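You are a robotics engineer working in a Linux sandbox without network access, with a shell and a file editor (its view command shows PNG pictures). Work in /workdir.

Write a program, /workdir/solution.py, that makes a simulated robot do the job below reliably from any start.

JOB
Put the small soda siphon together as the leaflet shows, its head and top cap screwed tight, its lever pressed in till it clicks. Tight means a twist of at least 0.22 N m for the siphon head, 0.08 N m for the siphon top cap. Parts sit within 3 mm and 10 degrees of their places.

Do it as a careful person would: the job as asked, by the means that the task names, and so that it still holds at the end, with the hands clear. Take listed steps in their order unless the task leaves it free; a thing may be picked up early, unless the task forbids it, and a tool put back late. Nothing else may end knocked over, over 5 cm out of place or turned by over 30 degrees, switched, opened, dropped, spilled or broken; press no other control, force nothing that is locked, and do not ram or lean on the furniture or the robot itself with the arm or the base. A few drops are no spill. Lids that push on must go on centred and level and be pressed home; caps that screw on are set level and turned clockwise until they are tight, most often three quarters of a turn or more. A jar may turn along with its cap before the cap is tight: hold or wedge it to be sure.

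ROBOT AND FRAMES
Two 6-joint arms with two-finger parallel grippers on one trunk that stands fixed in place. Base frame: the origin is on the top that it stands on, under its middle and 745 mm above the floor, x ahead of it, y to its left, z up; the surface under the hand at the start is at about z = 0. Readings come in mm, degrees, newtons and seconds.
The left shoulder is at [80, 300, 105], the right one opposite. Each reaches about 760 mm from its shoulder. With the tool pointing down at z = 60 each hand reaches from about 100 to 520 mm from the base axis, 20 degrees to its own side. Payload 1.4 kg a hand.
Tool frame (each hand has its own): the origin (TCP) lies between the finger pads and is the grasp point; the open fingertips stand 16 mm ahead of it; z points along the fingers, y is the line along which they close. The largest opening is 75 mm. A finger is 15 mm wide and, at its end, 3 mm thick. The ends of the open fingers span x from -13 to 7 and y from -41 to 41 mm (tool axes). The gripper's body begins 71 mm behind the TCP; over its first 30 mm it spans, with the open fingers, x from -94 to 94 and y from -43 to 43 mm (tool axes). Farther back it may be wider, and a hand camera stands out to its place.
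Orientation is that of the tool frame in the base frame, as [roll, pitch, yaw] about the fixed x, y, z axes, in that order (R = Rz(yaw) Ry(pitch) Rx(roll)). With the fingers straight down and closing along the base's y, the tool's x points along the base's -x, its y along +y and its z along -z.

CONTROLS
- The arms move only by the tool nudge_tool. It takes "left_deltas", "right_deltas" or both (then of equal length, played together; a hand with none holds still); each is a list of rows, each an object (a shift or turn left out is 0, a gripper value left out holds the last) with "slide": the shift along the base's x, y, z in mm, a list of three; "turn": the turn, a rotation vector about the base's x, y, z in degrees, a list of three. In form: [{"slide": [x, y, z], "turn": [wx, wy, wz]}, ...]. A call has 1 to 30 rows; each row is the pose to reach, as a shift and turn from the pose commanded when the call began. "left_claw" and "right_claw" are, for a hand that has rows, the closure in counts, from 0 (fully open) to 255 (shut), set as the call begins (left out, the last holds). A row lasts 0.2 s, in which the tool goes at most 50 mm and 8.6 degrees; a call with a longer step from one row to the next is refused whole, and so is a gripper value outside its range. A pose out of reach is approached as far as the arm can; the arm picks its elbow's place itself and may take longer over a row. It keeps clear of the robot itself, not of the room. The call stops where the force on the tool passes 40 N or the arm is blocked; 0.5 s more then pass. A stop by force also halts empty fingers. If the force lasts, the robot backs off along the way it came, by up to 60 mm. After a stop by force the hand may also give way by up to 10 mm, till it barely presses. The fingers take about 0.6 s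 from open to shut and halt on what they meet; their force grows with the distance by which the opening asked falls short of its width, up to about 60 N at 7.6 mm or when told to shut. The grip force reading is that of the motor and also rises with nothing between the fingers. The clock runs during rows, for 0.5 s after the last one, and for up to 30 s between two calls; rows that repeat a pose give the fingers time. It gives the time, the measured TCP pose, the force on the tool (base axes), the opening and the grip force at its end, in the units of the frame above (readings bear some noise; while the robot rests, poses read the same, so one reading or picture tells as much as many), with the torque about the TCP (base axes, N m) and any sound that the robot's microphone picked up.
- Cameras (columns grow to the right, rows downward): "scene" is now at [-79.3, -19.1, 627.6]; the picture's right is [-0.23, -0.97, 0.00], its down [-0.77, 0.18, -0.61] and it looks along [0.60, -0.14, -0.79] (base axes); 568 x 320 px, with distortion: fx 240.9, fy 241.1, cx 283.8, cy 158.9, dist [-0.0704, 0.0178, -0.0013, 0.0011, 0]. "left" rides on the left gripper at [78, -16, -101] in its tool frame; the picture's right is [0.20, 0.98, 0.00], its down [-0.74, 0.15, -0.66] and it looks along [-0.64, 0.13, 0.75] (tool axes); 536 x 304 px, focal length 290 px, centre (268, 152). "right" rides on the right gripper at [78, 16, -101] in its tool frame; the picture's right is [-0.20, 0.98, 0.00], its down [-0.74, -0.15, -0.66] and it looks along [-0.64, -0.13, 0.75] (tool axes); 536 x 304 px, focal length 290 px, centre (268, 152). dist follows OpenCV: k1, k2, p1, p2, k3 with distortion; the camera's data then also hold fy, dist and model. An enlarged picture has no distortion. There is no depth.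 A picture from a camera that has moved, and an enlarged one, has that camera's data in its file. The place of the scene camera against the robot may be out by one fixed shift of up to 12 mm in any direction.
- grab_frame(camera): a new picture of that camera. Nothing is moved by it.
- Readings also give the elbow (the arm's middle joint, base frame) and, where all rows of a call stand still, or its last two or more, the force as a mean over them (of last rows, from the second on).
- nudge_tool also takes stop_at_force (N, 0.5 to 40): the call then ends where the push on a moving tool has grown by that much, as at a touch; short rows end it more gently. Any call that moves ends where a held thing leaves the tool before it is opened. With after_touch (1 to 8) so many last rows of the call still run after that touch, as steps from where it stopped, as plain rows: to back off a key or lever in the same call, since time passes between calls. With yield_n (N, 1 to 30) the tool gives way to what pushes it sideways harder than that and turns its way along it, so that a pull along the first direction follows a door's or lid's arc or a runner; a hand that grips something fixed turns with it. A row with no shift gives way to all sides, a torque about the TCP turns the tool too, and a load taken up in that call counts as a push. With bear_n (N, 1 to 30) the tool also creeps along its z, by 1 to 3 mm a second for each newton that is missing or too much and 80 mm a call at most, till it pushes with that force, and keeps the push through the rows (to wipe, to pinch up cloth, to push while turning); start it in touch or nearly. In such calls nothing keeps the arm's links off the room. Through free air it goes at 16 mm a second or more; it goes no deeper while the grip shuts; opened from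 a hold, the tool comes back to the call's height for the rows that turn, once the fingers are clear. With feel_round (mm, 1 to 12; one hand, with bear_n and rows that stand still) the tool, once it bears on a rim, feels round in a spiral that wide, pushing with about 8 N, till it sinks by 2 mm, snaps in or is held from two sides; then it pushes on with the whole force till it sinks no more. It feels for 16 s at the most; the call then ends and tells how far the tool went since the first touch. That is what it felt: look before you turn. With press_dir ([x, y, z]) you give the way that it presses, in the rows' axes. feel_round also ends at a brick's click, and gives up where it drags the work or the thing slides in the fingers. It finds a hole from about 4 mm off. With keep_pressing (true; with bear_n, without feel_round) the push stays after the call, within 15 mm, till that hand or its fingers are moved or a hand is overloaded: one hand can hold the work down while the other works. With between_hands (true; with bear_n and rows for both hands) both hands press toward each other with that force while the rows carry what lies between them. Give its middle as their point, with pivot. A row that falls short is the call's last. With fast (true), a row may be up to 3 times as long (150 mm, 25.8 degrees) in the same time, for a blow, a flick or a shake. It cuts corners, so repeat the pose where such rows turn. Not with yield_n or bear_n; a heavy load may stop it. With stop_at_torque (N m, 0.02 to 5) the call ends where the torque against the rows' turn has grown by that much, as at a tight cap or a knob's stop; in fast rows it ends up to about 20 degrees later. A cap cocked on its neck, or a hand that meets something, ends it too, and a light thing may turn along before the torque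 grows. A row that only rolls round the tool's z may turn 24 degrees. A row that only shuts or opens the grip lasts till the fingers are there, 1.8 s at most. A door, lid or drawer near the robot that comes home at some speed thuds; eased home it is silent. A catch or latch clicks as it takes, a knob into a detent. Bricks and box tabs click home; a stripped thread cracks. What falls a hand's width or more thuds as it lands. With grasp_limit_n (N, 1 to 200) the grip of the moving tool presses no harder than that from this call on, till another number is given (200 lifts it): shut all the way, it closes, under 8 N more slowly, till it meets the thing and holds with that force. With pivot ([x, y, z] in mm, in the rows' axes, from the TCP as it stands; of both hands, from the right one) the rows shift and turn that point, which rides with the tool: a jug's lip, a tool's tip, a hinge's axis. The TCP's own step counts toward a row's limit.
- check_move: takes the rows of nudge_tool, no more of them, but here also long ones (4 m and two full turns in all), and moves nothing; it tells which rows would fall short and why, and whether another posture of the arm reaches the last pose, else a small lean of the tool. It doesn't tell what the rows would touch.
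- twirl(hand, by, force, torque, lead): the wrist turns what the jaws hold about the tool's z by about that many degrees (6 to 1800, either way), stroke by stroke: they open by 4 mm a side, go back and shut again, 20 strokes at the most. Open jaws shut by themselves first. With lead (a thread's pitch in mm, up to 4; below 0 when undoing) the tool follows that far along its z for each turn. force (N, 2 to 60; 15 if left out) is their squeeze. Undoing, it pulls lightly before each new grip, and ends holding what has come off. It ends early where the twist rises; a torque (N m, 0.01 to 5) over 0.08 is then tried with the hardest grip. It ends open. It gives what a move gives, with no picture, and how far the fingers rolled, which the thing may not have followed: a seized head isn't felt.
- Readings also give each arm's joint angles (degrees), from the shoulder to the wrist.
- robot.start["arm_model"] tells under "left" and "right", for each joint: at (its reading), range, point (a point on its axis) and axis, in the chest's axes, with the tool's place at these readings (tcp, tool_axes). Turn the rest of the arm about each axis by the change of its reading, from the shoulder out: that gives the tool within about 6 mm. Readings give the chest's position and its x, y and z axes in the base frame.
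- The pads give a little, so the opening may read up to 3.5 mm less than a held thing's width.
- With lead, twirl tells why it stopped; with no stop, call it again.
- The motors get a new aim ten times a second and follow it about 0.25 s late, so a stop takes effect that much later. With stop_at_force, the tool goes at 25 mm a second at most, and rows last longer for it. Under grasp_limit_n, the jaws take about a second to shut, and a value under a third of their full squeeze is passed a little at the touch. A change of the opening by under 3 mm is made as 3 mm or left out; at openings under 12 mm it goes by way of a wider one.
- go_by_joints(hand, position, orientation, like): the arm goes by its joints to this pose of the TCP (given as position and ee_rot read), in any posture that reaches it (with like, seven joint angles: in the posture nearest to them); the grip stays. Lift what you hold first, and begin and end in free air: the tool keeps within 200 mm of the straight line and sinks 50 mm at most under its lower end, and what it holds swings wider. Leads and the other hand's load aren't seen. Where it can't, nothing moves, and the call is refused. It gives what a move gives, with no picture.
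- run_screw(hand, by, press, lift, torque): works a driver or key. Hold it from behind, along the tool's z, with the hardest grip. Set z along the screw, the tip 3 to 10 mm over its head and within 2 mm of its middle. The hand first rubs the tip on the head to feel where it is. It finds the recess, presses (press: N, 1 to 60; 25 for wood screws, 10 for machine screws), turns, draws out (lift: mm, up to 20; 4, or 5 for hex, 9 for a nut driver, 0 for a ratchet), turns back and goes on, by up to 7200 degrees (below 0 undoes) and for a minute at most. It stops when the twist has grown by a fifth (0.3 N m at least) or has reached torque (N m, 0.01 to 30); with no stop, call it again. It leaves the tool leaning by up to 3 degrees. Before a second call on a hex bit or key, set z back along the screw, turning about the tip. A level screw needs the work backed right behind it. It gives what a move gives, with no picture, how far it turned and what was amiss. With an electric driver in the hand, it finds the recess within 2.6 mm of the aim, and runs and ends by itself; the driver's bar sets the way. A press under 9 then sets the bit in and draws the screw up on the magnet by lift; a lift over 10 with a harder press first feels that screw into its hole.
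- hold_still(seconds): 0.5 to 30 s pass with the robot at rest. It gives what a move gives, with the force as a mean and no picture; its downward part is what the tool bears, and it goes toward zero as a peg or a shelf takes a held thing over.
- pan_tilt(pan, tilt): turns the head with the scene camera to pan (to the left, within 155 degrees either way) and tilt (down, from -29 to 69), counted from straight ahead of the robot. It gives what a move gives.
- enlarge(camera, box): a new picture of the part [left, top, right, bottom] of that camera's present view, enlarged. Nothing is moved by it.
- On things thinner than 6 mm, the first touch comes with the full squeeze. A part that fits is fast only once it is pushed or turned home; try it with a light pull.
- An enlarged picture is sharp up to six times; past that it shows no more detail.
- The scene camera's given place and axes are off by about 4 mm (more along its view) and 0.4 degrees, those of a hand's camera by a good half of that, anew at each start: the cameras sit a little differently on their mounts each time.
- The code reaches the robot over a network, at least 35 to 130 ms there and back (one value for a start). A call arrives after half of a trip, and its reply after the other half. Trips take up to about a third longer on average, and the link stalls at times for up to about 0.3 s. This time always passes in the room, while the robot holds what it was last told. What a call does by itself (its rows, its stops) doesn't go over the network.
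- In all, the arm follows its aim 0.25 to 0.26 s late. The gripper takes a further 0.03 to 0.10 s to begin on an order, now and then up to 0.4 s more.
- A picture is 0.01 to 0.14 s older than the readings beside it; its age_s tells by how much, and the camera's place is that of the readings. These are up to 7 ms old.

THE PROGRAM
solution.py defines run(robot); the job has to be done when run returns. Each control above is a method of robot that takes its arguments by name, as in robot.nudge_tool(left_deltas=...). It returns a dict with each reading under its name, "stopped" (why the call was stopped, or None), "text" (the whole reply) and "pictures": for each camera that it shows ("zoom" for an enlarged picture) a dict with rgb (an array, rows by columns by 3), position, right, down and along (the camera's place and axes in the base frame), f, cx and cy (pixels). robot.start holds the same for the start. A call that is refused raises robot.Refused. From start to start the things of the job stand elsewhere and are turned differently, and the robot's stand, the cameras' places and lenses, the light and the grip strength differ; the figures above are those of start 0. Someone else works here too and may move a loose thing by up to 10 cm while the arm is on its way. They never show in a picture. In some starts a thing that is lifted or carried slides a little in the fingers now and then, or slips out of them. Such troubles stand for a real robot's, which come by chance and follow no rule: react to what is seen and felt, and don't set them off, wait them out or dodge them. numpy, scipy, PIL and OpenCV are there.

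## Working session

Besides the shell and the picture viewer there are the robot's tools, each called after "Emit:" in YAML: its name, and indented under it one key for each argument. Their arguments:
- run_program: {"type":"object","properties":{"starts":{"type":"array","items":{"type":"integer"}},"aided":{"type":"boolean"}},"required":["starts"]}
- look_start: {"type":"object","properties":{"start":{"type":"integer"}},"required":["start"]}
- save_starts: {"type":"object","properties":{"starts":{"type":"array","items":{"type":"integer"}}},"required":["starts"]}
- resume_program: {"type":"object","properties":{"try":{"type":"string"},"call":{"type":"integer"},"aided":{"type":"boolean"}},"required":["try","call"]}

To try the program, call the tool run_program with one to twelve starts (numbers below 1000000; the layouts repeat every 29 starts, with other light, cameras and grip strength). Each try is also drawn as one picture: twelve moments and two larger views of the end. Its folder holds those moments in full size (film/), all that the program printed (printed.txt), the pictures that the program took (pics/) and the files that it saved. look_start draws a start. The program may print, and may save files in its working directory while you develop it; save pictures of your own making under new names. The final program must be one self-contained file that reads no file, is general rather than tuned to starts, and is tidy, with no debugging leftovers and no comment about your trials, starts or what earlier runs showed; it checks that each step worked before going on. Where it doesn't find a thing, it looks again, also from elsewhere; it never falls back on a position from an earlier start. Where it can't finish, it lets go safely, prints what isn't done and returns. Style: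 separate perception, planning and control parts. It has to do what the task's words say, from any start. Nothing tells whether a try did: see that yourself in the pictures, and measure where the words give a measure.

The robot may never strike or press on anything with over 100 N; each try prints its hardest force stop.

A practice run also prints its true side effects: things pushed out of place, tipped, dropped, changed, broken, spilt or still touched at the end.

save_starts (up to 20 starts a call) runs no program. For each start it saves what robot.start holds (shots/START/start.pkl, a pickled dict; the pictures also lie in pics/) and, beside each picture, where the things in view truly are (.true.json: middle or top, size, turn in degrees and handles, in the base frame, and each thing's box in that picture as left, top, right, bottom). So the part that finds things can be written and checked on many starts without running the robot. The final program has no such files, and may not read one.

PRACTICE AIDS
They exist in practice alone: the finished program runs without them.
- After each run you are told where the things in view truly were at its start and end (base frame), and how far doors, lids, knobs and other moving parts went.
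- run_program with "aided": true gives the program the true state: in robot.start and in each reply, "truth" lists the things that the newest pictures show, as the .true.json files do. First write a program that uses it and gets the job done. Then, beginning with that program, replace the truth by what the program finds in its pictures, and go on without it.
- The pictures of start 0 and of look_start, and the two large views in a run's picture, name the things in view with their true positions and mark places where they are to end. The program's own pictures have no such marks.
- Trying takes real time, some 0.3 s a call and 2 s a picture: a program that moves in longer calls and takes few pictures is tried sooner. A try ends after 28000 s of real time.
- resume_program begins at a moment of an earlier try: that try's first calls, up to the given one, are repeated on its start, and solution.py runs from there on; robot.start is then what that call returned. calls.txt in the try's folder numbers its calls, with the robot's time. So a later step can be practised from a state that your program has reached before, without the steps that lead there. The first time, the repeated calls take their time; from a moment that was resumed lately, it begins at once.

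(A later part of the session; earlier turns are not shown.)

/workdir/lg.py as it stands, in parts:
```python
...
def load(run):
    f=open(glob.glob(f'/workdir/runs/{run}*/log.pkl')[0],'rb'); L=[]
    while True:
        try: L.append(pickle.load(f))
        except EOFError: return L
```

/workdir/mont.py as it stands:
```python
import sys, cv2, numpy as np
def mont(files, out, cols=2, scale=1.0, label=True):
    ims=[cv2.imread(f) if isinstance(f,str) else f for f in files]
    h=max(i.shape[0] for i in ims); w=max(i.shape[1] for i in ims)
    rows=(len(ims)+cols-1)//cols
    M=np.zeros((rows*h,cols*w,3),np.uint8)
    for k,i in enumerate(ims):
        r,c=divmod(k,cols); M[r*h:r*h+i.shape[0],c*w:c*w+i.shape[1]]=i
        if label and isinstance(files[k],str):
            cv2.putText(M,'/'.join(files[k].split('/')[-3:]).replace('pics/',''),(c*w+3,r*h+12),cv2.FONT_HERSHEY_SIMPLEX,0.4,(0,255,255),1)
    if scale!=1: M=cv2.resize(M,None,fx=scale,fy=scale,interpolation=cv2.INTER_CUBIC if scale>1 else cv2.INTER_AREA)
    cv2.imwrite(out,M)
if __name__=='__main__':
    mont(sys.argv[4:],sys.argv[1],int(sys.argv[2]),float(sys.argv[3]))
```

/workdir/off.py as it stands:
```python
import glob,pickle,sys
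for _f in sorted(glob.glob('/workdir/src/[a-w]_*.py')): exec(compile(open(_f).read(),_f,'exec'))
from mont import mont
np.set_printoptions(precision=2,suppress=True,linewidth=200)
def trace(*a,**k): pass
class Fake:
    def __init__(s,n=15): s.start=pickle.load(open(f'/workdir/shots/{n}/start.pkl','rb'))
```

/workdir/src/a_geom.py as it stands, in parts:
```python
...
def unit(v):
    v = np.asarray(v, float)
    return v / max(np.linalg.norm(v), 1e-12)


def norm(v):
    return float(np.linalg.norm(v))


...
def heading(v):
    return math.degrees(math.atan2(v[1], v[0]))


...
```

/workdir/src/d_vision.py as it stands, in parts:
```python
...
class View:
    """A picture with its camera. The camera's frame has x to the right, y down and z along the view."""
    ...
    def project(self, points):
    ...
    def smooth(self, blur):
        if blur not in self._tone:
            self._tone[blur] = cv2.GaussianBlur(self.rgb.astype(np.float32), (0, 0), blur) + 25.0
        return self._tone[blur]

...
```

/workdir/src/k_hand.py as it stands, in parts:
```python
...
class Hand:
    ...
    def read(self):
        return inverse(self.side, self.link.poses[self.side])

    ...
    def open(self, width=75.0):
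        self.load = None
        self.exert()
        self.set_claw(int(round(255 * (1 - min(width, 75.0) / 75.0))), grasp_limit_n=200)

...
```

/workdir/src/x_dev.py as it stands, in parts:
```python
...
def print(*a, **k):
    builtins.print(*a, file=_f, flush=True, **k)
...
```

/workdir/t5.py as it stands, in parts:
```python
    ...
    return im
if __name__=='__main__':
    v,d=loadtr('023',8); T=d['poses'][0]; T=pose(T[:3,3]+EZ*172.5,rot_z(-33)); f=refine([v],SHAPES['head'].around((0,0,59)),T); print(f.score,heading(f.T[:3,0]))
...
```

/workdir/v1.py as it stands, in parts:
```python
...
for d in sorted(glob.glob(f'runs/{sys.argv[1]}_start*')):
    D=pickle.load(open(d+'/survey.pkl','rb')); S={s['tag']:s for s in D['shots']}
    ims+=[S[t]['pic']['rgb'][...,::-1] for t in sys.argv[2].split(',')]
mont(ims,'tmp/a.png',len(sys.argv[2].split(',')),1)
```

Emit:
run_program:
  starts: [39,40,41,42,43,44,45,46,47,48]
  aided: true

```text
start 39: the program ran to its end; ended at 18 s after 29 calls; force stops 0; side effects: none; picture: runs/038_start39/film.png
truly, at the start (base frame, mm): small siphon bottle middle [130.0, -74.0, 93.0], turned -75.0 degrees; neck seal middle [157.0, 166.0, 6.0], turned 84.0 degrees; dip tube middle [335.0, 155.0, 100.0], turned -76.0 degrees; valve plunger middle [185.0, -246.0, 19.0], turned 142.0 degrees; valve spring middle [385.0, -234.0, 8.0], turned 156.0 degrees; siphon head middle [241.0, 282.0, 13.0], turned 96.0 degrees; siphon lever middle [252.0, -229.0, 7.0], turned 139.0 degrees; siphon top cap middle [432.0, 24.0, 14.0], turned -142.0 degrees; tube stand middle [335.0, 154.0, 25.0], turned -76.0 degrees; siphon leaflet middle [521.0, 444.0, 133.0], turned -86.0 degrees; bicarbonate box middle [555.0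, -470.0, 85.0], turned -100.0 degrees
truly, at the end (base frame, mm): small siphon bottle middle [130.0, -74.0, 93.0], turned -75.0 degrees; neck seal middle [157.0, 166.0, 6.0], turned 84.0 degrees; dip tube middle [335.0, 155.0, 100.0], turned -76.0 degrees; valve plunger middle [185.0, -246.0, 19.0], turned 142.0 degrees; siphon head middle [241.0, 282.0, 13.0], turned 96.0 degrees; siphon lever middle [252.0, -229.0, 7.0], turned 139.0 degrees; siphon top cap middle [432.0, 24.0, 14.0], turned -142.0 degrees

start 40: the program ran to its end; ended at 14 s after 28 calls; force stops 0; side effects: none; picture: runs/038_start40/film.png
truly, at the start (base frame, mm): small siphon bottle middle [452.0, 345.0, 93.0], turned -132.0 degrees; neck seal middle [284.0, 91.0, 6.0], turned -60.0 degrees; dip tube middle [419.0, 220.0, 100.0], turned -134.0 degrees; valve plunger middle [172.0, -33.0, 19.0], turned -84.0 degrees; siphon head middle [339.0, -9.0, 13.0], turned -18.0 degrees; siphon lever middle [177.0, 72.0, 7.0], turned 139.0 degrees; siphon top cap middle [46.0, 150.0, 14.0], turned 135.0 degrees; tube stand middle [419.0, 220.0, 25.0], turned -134.0 degrees; bicarbonate box middle [95.0, -477.0, 85.0], turned -145.0 degrees; siphon leaflet middle [684.0, 248.0, 133.0], turned -135.0 degrees
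truly, at the end (base frame, mm): small siphon bottle middle [452.0, 345.0, 93.0], turned -132.0 degrees; neck seal middle [284.0, 91.0, 6.0], turned -60.0 degrees; dip tube middle [419.0, 220.0, 100.0], turned -134.0 degrees; valve plunger middle [172.0, -33.0, 19.0], turned -84.0 degrees; valve spring middle [74.0, 88.0, 8.0], turned -76.0 degrees; siphon head middle [339.0, -9.0, 13.0], turned -18.0 degrees; siphon lever middle [177.0, 72.0, 7.0], turned 139.0 degrees; siphon top cap middle [46.0, 150.0, 14.0], turned 135.0 degrees

start 41: the program ran to its end; ended at 17 s after 28 calls; force stops 0; side effects: none; picture: runs/038_start41/film.png
truly, at the start (base frame, mm): small siphon bottle middle [280.0, 384.0, 93.0], turned 123.0 degrees; neck seal middle [376.0, 67.0, 6.0], turned 14.0 degrees; dip tube middle [537.0, 310.0, 100.0], turned -121.0 degrees; valve plunger middle [282.0, 219.0, 19.0], turned 159.0 degrees; siphon head middle [607.0, 422.0, 13.0], turned -70.0 degrees; siphon lever middle [273.0, 68.0, 7.0], turned -103.0 degrees; siphon top cap middle [234.0, -116.0, 14.0], turned 80.0 degrees; bicarbonate box middle [166.0, -407.0, 85.0], turned -145.0 degrees
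truly, at the end (base frame, mm): small siphon bottle middle [280.0, 384.0, 93.0], turned 123.0 degrees; neck seal middle [376.0, 67.0, 6.0], turned 14.0 degrees; dip tube middle [537.0, 310.0, 100.0], turned -121.0 degrees; valve plunger middle [282.0, 219.0, 19.0], turned 159.0 degrees; siphon head middle [607.0, 422.0, 13.0], turned -70.0 degrees; siphon lever middle [273.0, 68.0, 7.0], turned -103.0 degrees; siphon top cap middle [234.0, -116.0, 14.0], turned 80.0 degrees; bicarbonate box middle [166.0, -407.0, 85.0], turned -145.0 degrees

start 42: the program ran to its end; ended at 17 s after 29 calls; force stops 0; side effects: none; picture: runs/038_start42/film.png
truly, at the start (base frame, mm): small siphon bottle middle [365.0, -246.0, 93.0], turned -51.0 degrees; neck seal middle [491.0, 67.0, 6.0], turned 74.0 degrees; dip tube middle [364.0, 227.0, 100.0], turned -57.0 degrees; valve plunger middle [404.0, 90.0, 19.0], turned -30.0 degrees; valve spring middle [226.0, 236.0, 8.0], turned -55.0 degrees; siphon head middle [275.0, 354.0, 13.0], turned 107.0 degrees; siphon lever middle [501.0, -61.0, 7.0], turned 110.0 degrees; siphon top cap middle [238.0, 44.0, 14.0], turned 61.0 degrees; tube stand middle [364.0, 227.0, 25.0], turned -57.0 degrees; siphon leaflet middle [576.0, 434.0, 133.0], turned -95.0 degrees; bicarbonate box middle [655.0, -470.0, 85.0], turned -100.0 degrees
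truly, at the end (base frame, mm): small siphon bottle middle [365.0, -246.0, 93.0], turned -51.0 degrees; neck seal middle [491.0, 67.0, 6.0], turned 74.0 degrees; dip tube middle [364.0, 227.0, 100.0], turned -57.0 degrees; valve plunger middle [404.0, 90.0, 19.0], turned -30.0 degrees; valve spring middle [226.0, 236.0, 8.0], turned -55.0 degrees; siphon head middle [275.0, 354.0, 13.0], turned 107.0 degrees; siphon lever middle [501.0, -61.0, 7.0], turned 110.0 degrees; siphon top cap middle [238.0, 44.0, 14.0], turned 61.0 degrees

start 43: the program ran to its end; ended at 16 s after 29 calls; force stops 0; side effects: none; picture: runs/038_start43/film.png
truly, at the start (base frame, mm): small siphon bottle middle [417.0, 292.0, 93.0], turned -160.0 degrees; neck seal middle [333.0, 125.0, 6.0], turned -100.0 degrees; dip tube middle [493.0, 188.0, 100.0], turned -133.0 degrees; valve plunger middle [181.0, 175.0, 19.0], turned 179.0 degrees; siphon head middle [214.0, 116.0, 13.0], turned -120.0 degrees; siphon lever middle [238.0, -293.0, 7.0], turned -36.0 degrees; siphon top cap middle [267.0, 14.0, 14.0], turned 83.0 degrees; tube stand middle [492.0, 188.0, 25.0], turned -133.0 degrees; bicarbonate box middle [131.0, -513.0, 85.0], turned -145.0 degrees; siphon leaflet middle [717.0, 110.0, 133.0], turned -134.0 degrees
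truly, at the end (base frame, mm): small siphon bottle middle [417.0, 292.0, 93.0], turned -160.0 degrees; neck seal middle [333.0, 125.0, 6.0], turned -100.0 degrees; dip tube middle [493.0, 188.0, 100.0], turned -133.0 degrees; valve plunger middle [181.0, 175.0, 19.0], turned 179.0 degrees; siphon head middle [214.0, 116.0, 13.0], turned -120.0 degrees; siphon lever middle [238.0, -293.0, 7.0], turned -36.0 degrees; siphon top cap middle [267.0, 14.0, 14.0], turned 83.0 degrees

start 44: the program ran to its end; ended at 19 s after 29 calls; force stops 0; side effects: none; picture: runs/038_start44/film.png
truly, at the start (base frame, mm): small siphon bottle middle [478.0, -17.0, 93.0], turned -20.0 degrees; neck seal middle [219.0, 100.0, 6.0], turned -179.0 degrees; dip tube middle [407.0, 160.0, 100.0], turned -113.0 degrees; valve plunger middle [174.0, -135.0, 19.0], turned 61.0 degrees; siphon head middle [132.0, 83.0, 15.0], turned 166.0 degrees; siphon lever middle [349.0, -91.0, 7.0], turned 28.0 degrees; siphon top cap middle [517.0, -291.0, 14.0], turned -64.0 degrees; tube stand middle [407.0, 160.0, 25.0], turned -113.0 degrees; siphon leaflet middle [599.0, 345.0, 133.0], turned -90.0 degrees; bicarbonate box middle [655.0, -570.0, 85.0], turned -100.0 degrees
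truly, at the end (base frame, mm): small siphon bottle middle [478.0, -17.0, 93.0], turned -20.0 degrees; neck seal middle [219.0, 100.0, 6.0], turned -179.0 degrees; dip tube middle [407.0, 160.0, 100.0], turned -113.0 degrees; valve plunger middle [174.0, -135.0, 19.0], turned 61.0 degrees; siphon head middle [132.0, 83.0, 15.0], turned 166.0 degrees; siphon lever middle [349.0, -91.0, 7.0], turned 28.0 degrees; siphon top cap middle [517.0, -291.0, 14.0], turned -64.0 degrees

start 45: the program ran to its end; ended at 17 s after 29 calls; force stops 0; side effects: none; picture: runs/038_start45/film.png
truly, at the start (base frame, mm): small siphon bottle middle [323.0, 197.0, 93.0], turned -128.0 degrees; neck seal middle [272.0, 43.0, 6.0], turned 24.0 degrees; dip tube middle [498.0, 232.0, 100.0], turned -124.0 degrees; valve plunger middle [134.0, -66.0, 19.0], turned -100.0 degrees; valve spring middle [205.0, -34.0, 8.0], turned -68.0 degrees; siphon head middle [387.0, 112.0, 13.0], turned -23.0 degrees; siphon lever middle [330.0, -3.0, 7.0], turned -93.0 degrees; siphon top cap middle [175.0, 212.0, 14.0], turned -61.0 degrees; tube stand middle [498.0, 231.0, 25.0], turned -124.0 degrees; bicarbonate box middle [202.0, -442.0, 85.0], turned -145.0 degrees; siphon leaflet middle [757.0, 158.0, 133.0], turned -138.0 degrees
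truly, at the end (base frame, mm): small siphon bottle middle [323.0, 197.0, 93.0], turned -128.0 degrees; neck seal middle [272.0, 43.0, 6.0], turned 24.0 degrees; dip tube middle [498.0, 232.0, 100.0], turned -124.0 degrees; valve plunger middle [134.0, -66.0, 19.0], turned -100.0 degrees; valve spring middle [205.0, -34.0, 8.0], turned -68.0 degrees; siphon head middle [387.0, 112.0, 13.0], turned -23.0 degrees; siphon lever middle [330.0, -3.0, 7.0], turned -93.0 degrees; siphon top cap middle [175.0, 212.0, 14.0], turned -61.0 degrees; bicarbonate box middle [202.0, -442.0, 85.0], turned -145.0 degrees

start 46: the program ran to its end; ended at 18 s after 29 calls; force stops 0; side effects: none; picture: runs/038_start46/film.png
truly, at the start (base frame, mm): small siphon bottle middle [227.0, -68.0, 93.0], turned 108.0 degrees; neck seal middle [145.0, 149.0, 6.0], turned 93.0 degrees; dip tube middle [511.0, 277.0, 100.0], turned -117.0 degrees; valve plunger middle [442.0, 171.0, 19.0], turned -73.0 degrees; valve spring middle [417.0, 216.0, 8.0], turned -77.0 degrees; siphon head middle [427.0, 51.0, 13.0], turned -64.0 degrees; siphon lever middle [304.0, -175.0, 7.0], turned 153.0 degrees; siphon top cap middle [69.0, -141.0, 14.0], turned -30.0 degrees; tube stand middle [509.0, 277.0, 25.0], turned -117.0 degrees; bicarbonate box middle [202.0, -442.0, 85.0], turned -145.0 degrees; siphon leaflet middle [772.0, 198.0, 133.0], turned -142.0 degrees
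truly, at the end (base frame, mm): small siphon bottle middle [227.0, -68.0, 93.0], turned 108.0 degrees; neck seal middle [145.0, 149.0, 6.0], turned 93.0 degrees; dip tube middle [511.0, 277.0, 100.0], turned -117.0 degrees; valve plunger middle [442.0, 171.0, 19.0], turned -73.0 degrees; valve spring middle [417.0, 216.0, 8.0], turned -77.0 degrees; siphon head middle [427.0, 51.0, 13.0], turned -64.0 degrees; siphon lever middle [304.0, -175.0, 7.0], turned 153.0 degrees; siphon top cap middle [69.0, -141.0, 14.0], turned -30.0 degrees; bicarbonate box middle [202.0, -442.0, 85.0], turned -145.0 degrees

start 47: the program ran to its end; ended at 17 s after 29 calls; force stops 0; side effects: none; picture: runs/038_start47/film.png
truly, at the start (base frame, mm): small siphon bottle middle [465.0, 88.0, 93.0], turned 34.0 degrees; neck seal middle [588.0, 380.0, 6.0], turned -28.0 degrees; dip tube middle [399.0, 282.0, 100.0], turned -166.0 degrees; valve plunger middle [284.0, 205.0, 19.0], turned 76.0 degrees; valve spring middle [307.0, 108.0, 8.0], turned -26.0 degrees; siphon head middle [483.0, 372.0, 13.0], turned -150.0 degrees; siphon lever middle [335.0, -14.0, 7.0], turned 155.0 degrees; siphon top cap middle [211.0, -63.0, 14.0], turned -5.0 degrees; tube stand middle [398.0, 282.0, 25.0], turned -166.0 degrees; bicarbonate box middle [237.0, -407.0, 85.0], turned -145.0 degrees; siphon leaflet middle [792.0, 239.0, 133.0], turned -136.0 degrees
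truly, at the end (base frame, mm): small siphon bottle middle [465.0, 88.0, 93.0], turned 34.0 degrees; neck seal middle [588.0, 380.0, 6.0], turned -28.0 degrees; dip tube middle [399.0, 282.0, 100.0], turned -166.0 degrees; valve plunger middle [284.0, 205.0, 19.0], turned 76.0 degrees; valve spring middle [307.0, 108.0, 8.0], turned -26.0 degrees; siphon head middle [483.0, 372.0, 13.0], turned -150.0 degrees; siphon lever middle [335.0, -14.0, 7.0], turned 155.0 degrees; siphon top cap middle [211.0, -63.0, 14.0], turned -5.0 degrees; bicarbonate box middle [237.0, -407.0, 85.0], turned -145.0 degrees

start 48: the program ran to its end; ended at 16 s after 28 calls; force stops 0; side effects: none; picture: runs/038_start48/film.png
truly, at the start (base frame, mm): small siphon bottle middle [412.0, 40.0, 93.0], turned -171.0 degrees; neck seal middle [288.0, 285.0, 6.0], turned -92.0 degrees; dip tube middle [433.0, 312.0, 100.0], turned -159.0 degrees; valve plunger middle [47.0, 129.0, 19.0], turned -36.0 degrees; siphon head middle [538.0, 408.0, 13.0], turned -111.0 degrees; siphon lever middle [255.0, 227.0, 7.0], turned -85.0 degrees; siphon top cap middle [325.0, -51.0, 14.0], turned 160.0 degrees; tube stand middle [434.0, 313.0, 25.0], turned -159.0 degrees; bicarbonate box middle [166.0, -407.0, 85.0], turned -145.0 degrees; siphon leaflet middle [719.0, 250.0, 133.0], turned -133.0 degrees
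truly, at the end (base frame, mm): small siphon bottle middle [412.0, 40.0, 93.0], turned -171.0 degrees; neck seal middle [288.0, 285.0, 6.0], turned -92.0 degrees; dip tube middle [433.0, 312.0, 100.0], turned -159.0 degrees; valve plunger middle [47.0, 129.0, 19.0], turned -36.0 degrees; valve spring middle [135.0, 129.0, 8.0], turned -130.0 degrees; siphon head middle [538.0, 408.0, 13.0], turned -111.0 degrees; siphon lever middle [255.0, 227.0, 7.0], turned -85.0 degrees; siphon top cap middle [325.0, -51.0, 14.0], turned 160.0 degrees; bicarbonate box middle [166.0, -407.0, 85.0], turned -145.0 degrees
```

```bash
cd /workdir; cat > sv.py <<'EOF'
exec(open('off.py').read())
NAMES = {'bottle':'small siphon bottle','seal':'neck seal','tube':'dip tube','head':'siphon head','plunger':'valve plunger','lever':'siphon lever','spring':'valve spring','cap':'siphon top cap'}
def datasets():
    ds=sorted(glob.glob('/workdir/runs/03[78]_start*'),key=lambda d:int(d.split('start')[1])%29)
    for d in ds:
        D=pickle.load(open(d+'/survey.pkl','rb')); D['n']=int(d.split('start')[1]); D['S']={s['tag']:s for s in D['shots']}
        yield D
def top(view,cell=5.,x=(-300,1100),y=(-800,900)):
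    X,Y=np.meshgrid(np.arange(x[1],x[0],-cell),np.arange(y[1],y[0],-cell),indexing='ij')
    P=np.stack([X,Y,0*X],-1); px=view.project(P).astype(np.float32)
    return cv2.remap(view.rgb,px,None,cv2.INTER_LINEAR)
if __name__=='__main__':
    ims=[]
    for D in datasets():
        im=top(View(D['S']['wide0']['pic']))[...,::-1].copy(); cv2.putText(im,str(D['n']),(3,15),0,.5,(0,255,255),1); ims.append(im)
    mont(ims,'tmp/a.png',5,1)
EOF
python3 sv.py
```

```text
(no output)
```

View /workdir/tmp/a.png

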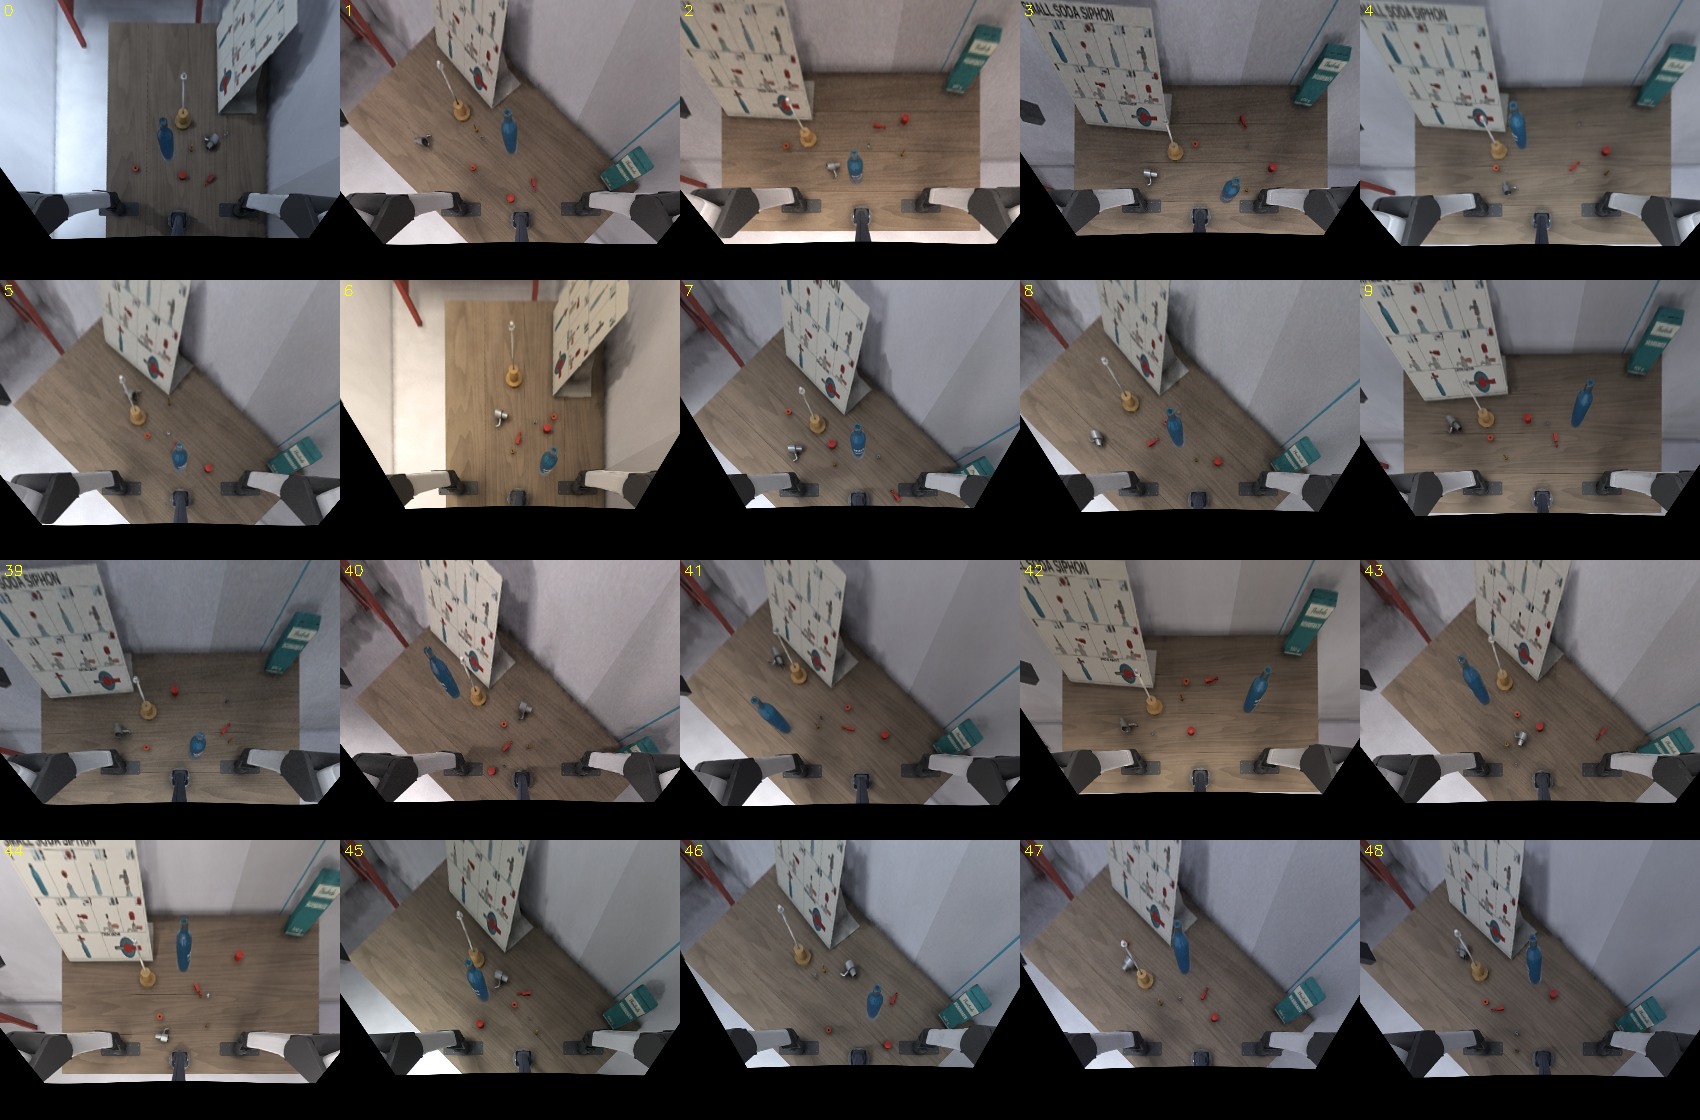

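```bash
cd /workdir; cat > v3.py <<'EOF'
exec(open('sv.py').read().split("if __name__")[0])
ims=[]
for name in ('seal','plunger','spring','lever','cap','head'):
  for D in datasets():
    if name in D['S']:
        v=View(D['S'][name]['pic']); c=v.project(np.array(D['truth'][NAMES[name]]['centre'],float)).astype(int)
        r=42 if name in('seal','plunger','spring','cap') else 84
        im=cv2.getRectSubPix(v.rgb,(2*r,2*r),tuple(map(float,c)))[...,::-1]; im=cv2.resize(im,(84,84),interpolation=cv2.INTER_AREA)
    else: im=np.zeros((84,84,3),np.uint8)
    ims.append(im)
mont(ims,'tmp/a.png',20,1)
EOF
python3 v3.py
```

```text
(no output)
```

View /workdir/tmp/a.png

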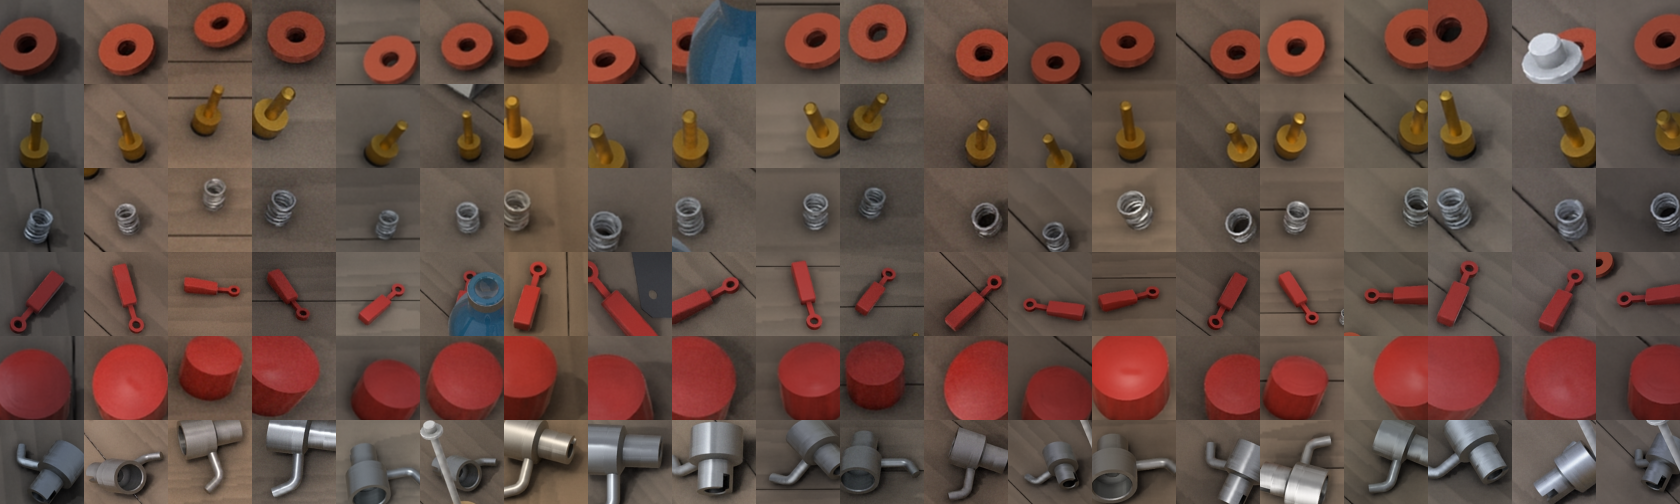

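```bash
cd /workdir; cat > v4.py <<'EOF'
exec(open('sv.py').read().split("if __name__")[0])
ims=[]
for D in datasets():
    v=View(D['S']['wide0']['pic']); im=top(v).astype(np.float32)
    seen=im.sum(2)>0
    t=np.log(cv2.GaussianBlur(im,(0,0),1)+10)
    rb=t[...,0]-t[...,2]; g=t[...,1]-(t[...,0]+t[...,2])/2; br=t.mean(2)
    sl=(slice(140,190),slice(140,220))
    m=[np.median(a[sl]) for a in (rb,g,br)]
    print(D['n'],np.array(m), end=' | ')
    o=np.stack([128+(br-m[2])*100,128+(g-m[1])*1500,128+(rb-m[0])*400],-1)
    o=np.clip(o[...,2],0,255).astype(np.uint8); o=cv2.applyColorMap(o,cv2.COLORMAP_JET); o[~seen]=0
    ims.append(o)
mont(ims,'tmp/a.png',5,1)
EOF
python3 v4.py
```

```text
0 [ 0.07 -0.01  4.38] | 1 [ 0.28 -0.02  4.57] | 2 [ 0.36 -0.    4.72] | 3 [ 0.21 -0.01  4.54] | 4 [0.16 0.01 4.68] | 5 [ 0.22 -0.    4.58] | 6 [0.41 0.02 4.72] | 7 [ 0.19 -0.    4.51] | 8 [ 0.21 -0.    4.51] | 9 [0.21 0.   4.57] | 39 [0.18 0.   4.51] | 40 [ 0.28 -0.02  4.55] | 41 [ 0.23 -0.01  4.41] | 42 [0.32 0.01 4.63] | 43 [ 0.25 -0.01  4.49] | 44 [0.28 0.   4.66] | 45 [0.21 0.02 4.39] | 46 [0.14 0.   4.53] | 47 [ 0.13 -0.02  4.55] | 48 [ 0.13 -0.02  4.43] | 
```

View /workdir/tmp/a.png

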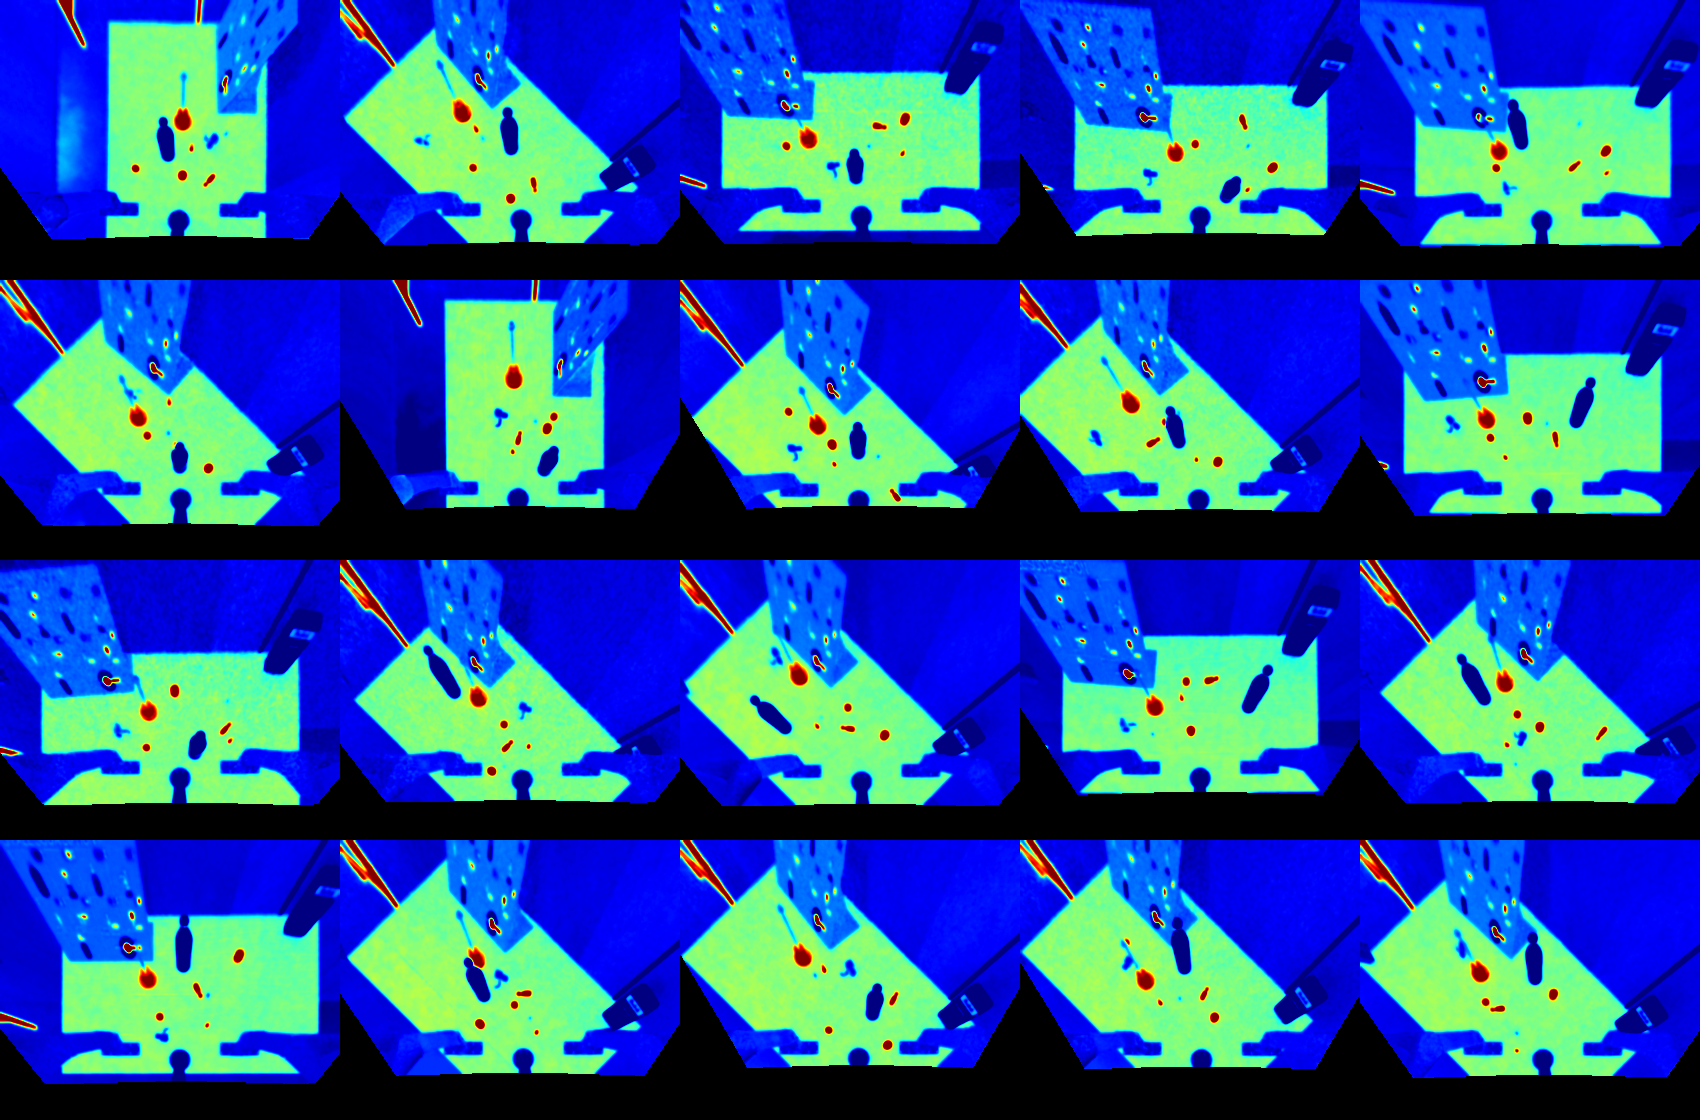

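```bash
cd /workdir; cat > v4.py <<'EOF'
exec(open('sv.py').read().split("if __name__")[0])
def tints(v,b):
    t=np.log(v.smooth(b)-15); return np.dstack([t[...,0]-t[...,2],t[...,1]-(t[...,0]+t[...,2])/2])
C={n:[] for n in NAMES}; C['stand']=[]
for D in datasets():
    v=View(D['S']['wide0']['pic']); im=top(v).astype(np.float32); seen=cv2.erode((im.sum(2)>0).astype(np.uint8),np.ones((5,5)))>0
    t=np.log(cv2.GaussianBlur(im,(0,0),1)+10); rb=t[...,0]-t[...,2]; g=t[...,1]-(t[...,0]+t[...,2])/2; br=t.mean(2)
    sl=(slice(140,190),slice(140,220)); ref=np.array([np.median(rb[sl]),np.median(g[sl])])
    wood=((abs(rb-ref[0])<.13)&seen).astype(np.uint8); wood=cv2.morphologyEx(wood,cv2.MORPH_OPEN,np.ones((5,5)))
    n,L=cv2.connectedComponents(wood); wood=L==np.argmax(np.bincount(L[sl].ravel())[1:])+1
    H=cv2.approxPolyDP(cv2.convexHull(np.argwhere(wood).astype(np.int32)),3,True)[:,0].astype(float); c=H.mean(0)
    print(D['n'],end=': ')
    for a,b in zip(H,np.roll(H,1,0)):
        if norm(a-b)<50: continue
        nrm=unit([(b-a)[1],-(b-a)[0]]); nrm*=np.sign(nrm@(a-c)); P=a+(b-a)*np.linspace(0,1,60)[:,None]
        f=lambda A,k: ndimage.map_coordinates(A.astype(float),(P+k*nrm).T,order=1)
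        ok=(f(wood,-4)>.5)&(f(seen,16)>.5)
        if ok.sum()<8: continue
        xy=np.array([1100,900])-5*a
        print(f'[{heading(-nrm):.0f} d{-nrm@xy:.0f} n{ok.sum()}', *[f'{np.median((f(br,k)-f(br,14))[ok]):.2f}' for k in (3,5)],f'{np.median((f(br,-3)-f(br,-14))[ok]):.2f}]',end=' ')
    print()
    for name in NAMES:
        if name in D['S']:
            z=View(D['S'][name]['pic']); T=tints(z,1); d=T-np.median(T.reshape(-1,2),0); p=z.project(np.array(D['truth'][NAMES[name]]['centre'],float)).astype(int)
            d=d[max(p[1]-35,0):p[1]+35,max(p[0]-35,0):p[0]+35].reshape(-1,2); m=np.linalg.norm(d,axis=1)
            C[name].append(np.median(d[m>.6*np.percentile(m,97)],0))
    if 'tube stand' in D['truth']:
        T=tints(v,.6); p=v.project(np.array(D['truth']['tube stand']['centre'],float)*(1,1,.3)).astype(int); d=(T[p[1]-6:p[1]+7,p[0]-6:p[0]+7]-ref).reshape(-1,2); C['stand'].append(np.median(d[d[:,0]>.25],0))
for n,c in C.items(): print(n,np.percentile(c,(0,15,50,85,100),0).T.round(2).tolist())
EOF
python3 v4.py
```

```text
0: [-91 d421 n54 -0.51 -0.23 -0.14] [-40 d862 n8 -0.48 -0.42 -0.04] [-1 d983 n60 0.07 0.07 0.00] [89 d364 n53 -0.13 -0.04 0.04] 
1: [-90 d445 n16 -0.22 -0.13 -0.08] [-45 d523 n60 -0.49 -0.32 -0.06] [-21 d717 n9 -0.36 -0.24 -0.05] [47 d992 n53 0.07 0.06 0.01] [135 d261 n40 -0.01 -0.00 0.05] 
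2: [-90 d595 n49 -0.03 -0.00 0.03] [-0 d735 n60 -0.40 -0.28 -0.21] [90 d690 n60 -0.01 0.00 -0.01] 
3: [-89 d632 n60 -0.01 0.02 0.01] [-0 d670 n60 -0.44 -0.32 -0.11] [89 d632 n60 -0.02 -0.01 0.01] 
4: [-90 d645 n60 -0.03 0.00 0.02] [0 d661 n60 -0.43 -0.31 -0.09] [89 d627 n60 -0.03 -0.01 0.00] [99 d596 n11 -0.17 -0.16 -0.08] 
5: [-87 d484 n22 -0.22 -0.25 -0.04] [-45 d526 n60 -0.41 -0.24 -0.07] [38 d945 n58 -0.03 -0.02 -0.00] [47 d937 n60 0.12 0.11 0.03] [135 d255 n43 -0.01 -0.00 0.06] 
6: [-90 d415 n52 -0.43 -0.18 -0.18] [-43 d848 n8 -0.24 -0.14 -0.12] [-1 d992 n60 0.09 0.09 -0.01] [90 d370 n54 -0.04 -0.02 0.06] 
7: [47 d892 n58 0.10 0.09 -0.00] [-150 d98 n12 -0.43 -0.16 -0.28] [-45 d465 n60 -0.34 -0.15 -0.10] 
8: [-45 d467 n60 -0.48 -0.25 -0.07] [-18 d707 n9 -0.22 -0.06 -0.02] [45 d1006 n51 0.07 0.06 0.00] [136 d314 n10 0.40 0.24 0.05] 
9: [-90 d600 n44 -0.00 0.01 0.02] [1 d726 n60 -0.45 -0.32 -0.14] [90 d680 n59 -0.01 -0.00 -0.00] 
39: [-90 d589 n43 -0.04 0.00 0.03] [0 d632 n60 -0.43 -0.30 -0.08] [22 d664 n8 -0.38 -0.25 -0.11] [90 d690 n60 -0.02 -0.00 -0.01] 
40: [-44 d476 n60 -0.45 -0.24 -0.11] [1 d761 n11 -0.27 -0.07 -0.07] [45 d870 n60 0.00 0.01 -0.00] [135 d301 n42 -0.08 -0.07 -0.00] 
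41: [-83 d433 n19 -0.62 -0.38 -0.14] [-45 d470 n60 -0.41 -0.23 -0.11] [-22 d650 n8 -0.47 -0.36 -0.62] [47 d973 n53 0.10 0.08 0.01] [135 d310 n42 -0.02 -0.01 0.04] 
42: [-90 d575 n42 -0.04 0.01 0.03] [-0 d720 n60 -0.45 -0.32 -0.11] [89 d692 n54 -0.01 -0.00 -0.01] 
43: [-81 d546 n23 -0.19 -0.23 -0.08] [-45 d530 n60 -0.39 -0.20 -0.08] [40 d890 n57 -0.08 0.00 -0.02] [47 d880 n60 0.07 0.07 0.01] [135 d255 n42 -0.02 -0.01 0.06] 
44: [90 d589 n45 -0.02 0.00 0.02] [-90 d685 n60 -0.03 -0.00 0.01] [-0 d720 n55 -0.48 -0.34 -0.08] 
45: [-90 d460 n16 -0.28 -0.16 -0.05] [-45 d538 n60 -0.50 -0.29 -0.07] [41 d989 n57 -0.06 -0.00 -0.02] [46 d980 n56 0.02 0.01 -0.02] [135 d251 n41 -0.03 -0.02 0.06] 
46: [-86 d446 n21 -0.28 -0.24 -0.04] [-45 d530 n60 -0.37 -0.18 -0.10] [39 d1011 n58 -0.07 -0.01 -0.01] [47 d1004 n51 0.05 0.04 0.01] [135 d265 n15 1.04 0.92 0.07] 
47: [-135 d255 n18 0.88 0.92 0.06] [-46 d526 n51 -0.54 -0.34 -0.05] [-18 d762 n9 -0.26 -0.10 -0.00] [47 d1023 n50 0.06 0.05 -0.00] [134 d257 n25 0.01 0.01 0.06] 
48: [-45 d485 n60 -0.41 -0.21 -0.09] [-16 d714 n8 -0.29 -0.08 -0.03] [50 d981 n49 0.04 0.04 0.00] [135 d301 n41 -0.02 -0.02 0.01] 
bottle [[-1.13, -1.08, -1.07, -0.97, -0.83], [0.07, 0.12, 0.14, 0.16, 0.18]]
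seal [[-0.87, 0.76, 0.77, 0.78, 0.79], [-0.21, -0.21, -0.21, -0.2, 0.1]]
tube [[-0.25, -0.18, -0.17, -0.16, -0.14], [-0.0, -0.0, 0.0, 0.01, 0.01]]
head [[-0.28, -0.27, -0.25, -0.23, -0.21], [-0.01, -0.01, -0.01, -0.0, 0.0]]
plunger [[0.89, 0.92, 0.97, 1.06, 1.09], [0.28, 0.28, 0.3, 0.32, 0.32]]
lever [[-0.72, 0.75, 0.8, 0.84, 0.88], [-0.47, -0.46, -0.44, -0.43, 0.07]]
spring [[-0.23, -0.23, -0.22, -0.21, -0.21], [-0.01, -0.01, -0.0, -0.0, -0.0]]
cap [[0.72, 0.77, 0.8, 0.82, 0.86], [-0.46, -0.45, -0.44, -0.44, -0.43]]Traceback (most recent call last):
  File "/workdir/v4.py", line 29, in <module>
    for n,c in C.items(): print(n,np.percentile(c,(0,15,50,85,100),0).T.round(2).tolist())
                                  ~~~~~~~~~~~~~^^^^^^^^^^^^^^^^^^^^^^
    return _quantile_unchecked(
        a, q, axis, out, overwrite_input, method, keepdims, weights)
    return _ureduce(a,
                    func=_quantile_ureduce_func,
    ...<5 lines>...
                    overwrite_input=overwrite_input,
                    method=method)
    r = func(a, **kwargs)
    result = _quantile(arr,
                       quantiles=q,
    ...<2 lines>...
                       out=out,
                       weights=wgt)
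    slices_having_nans = np.isnan(arr[-1, ...])
                                  ~~~^^^^^^^^^
IndexError: index -1 is out of bounds for axis 0 with size 0
```

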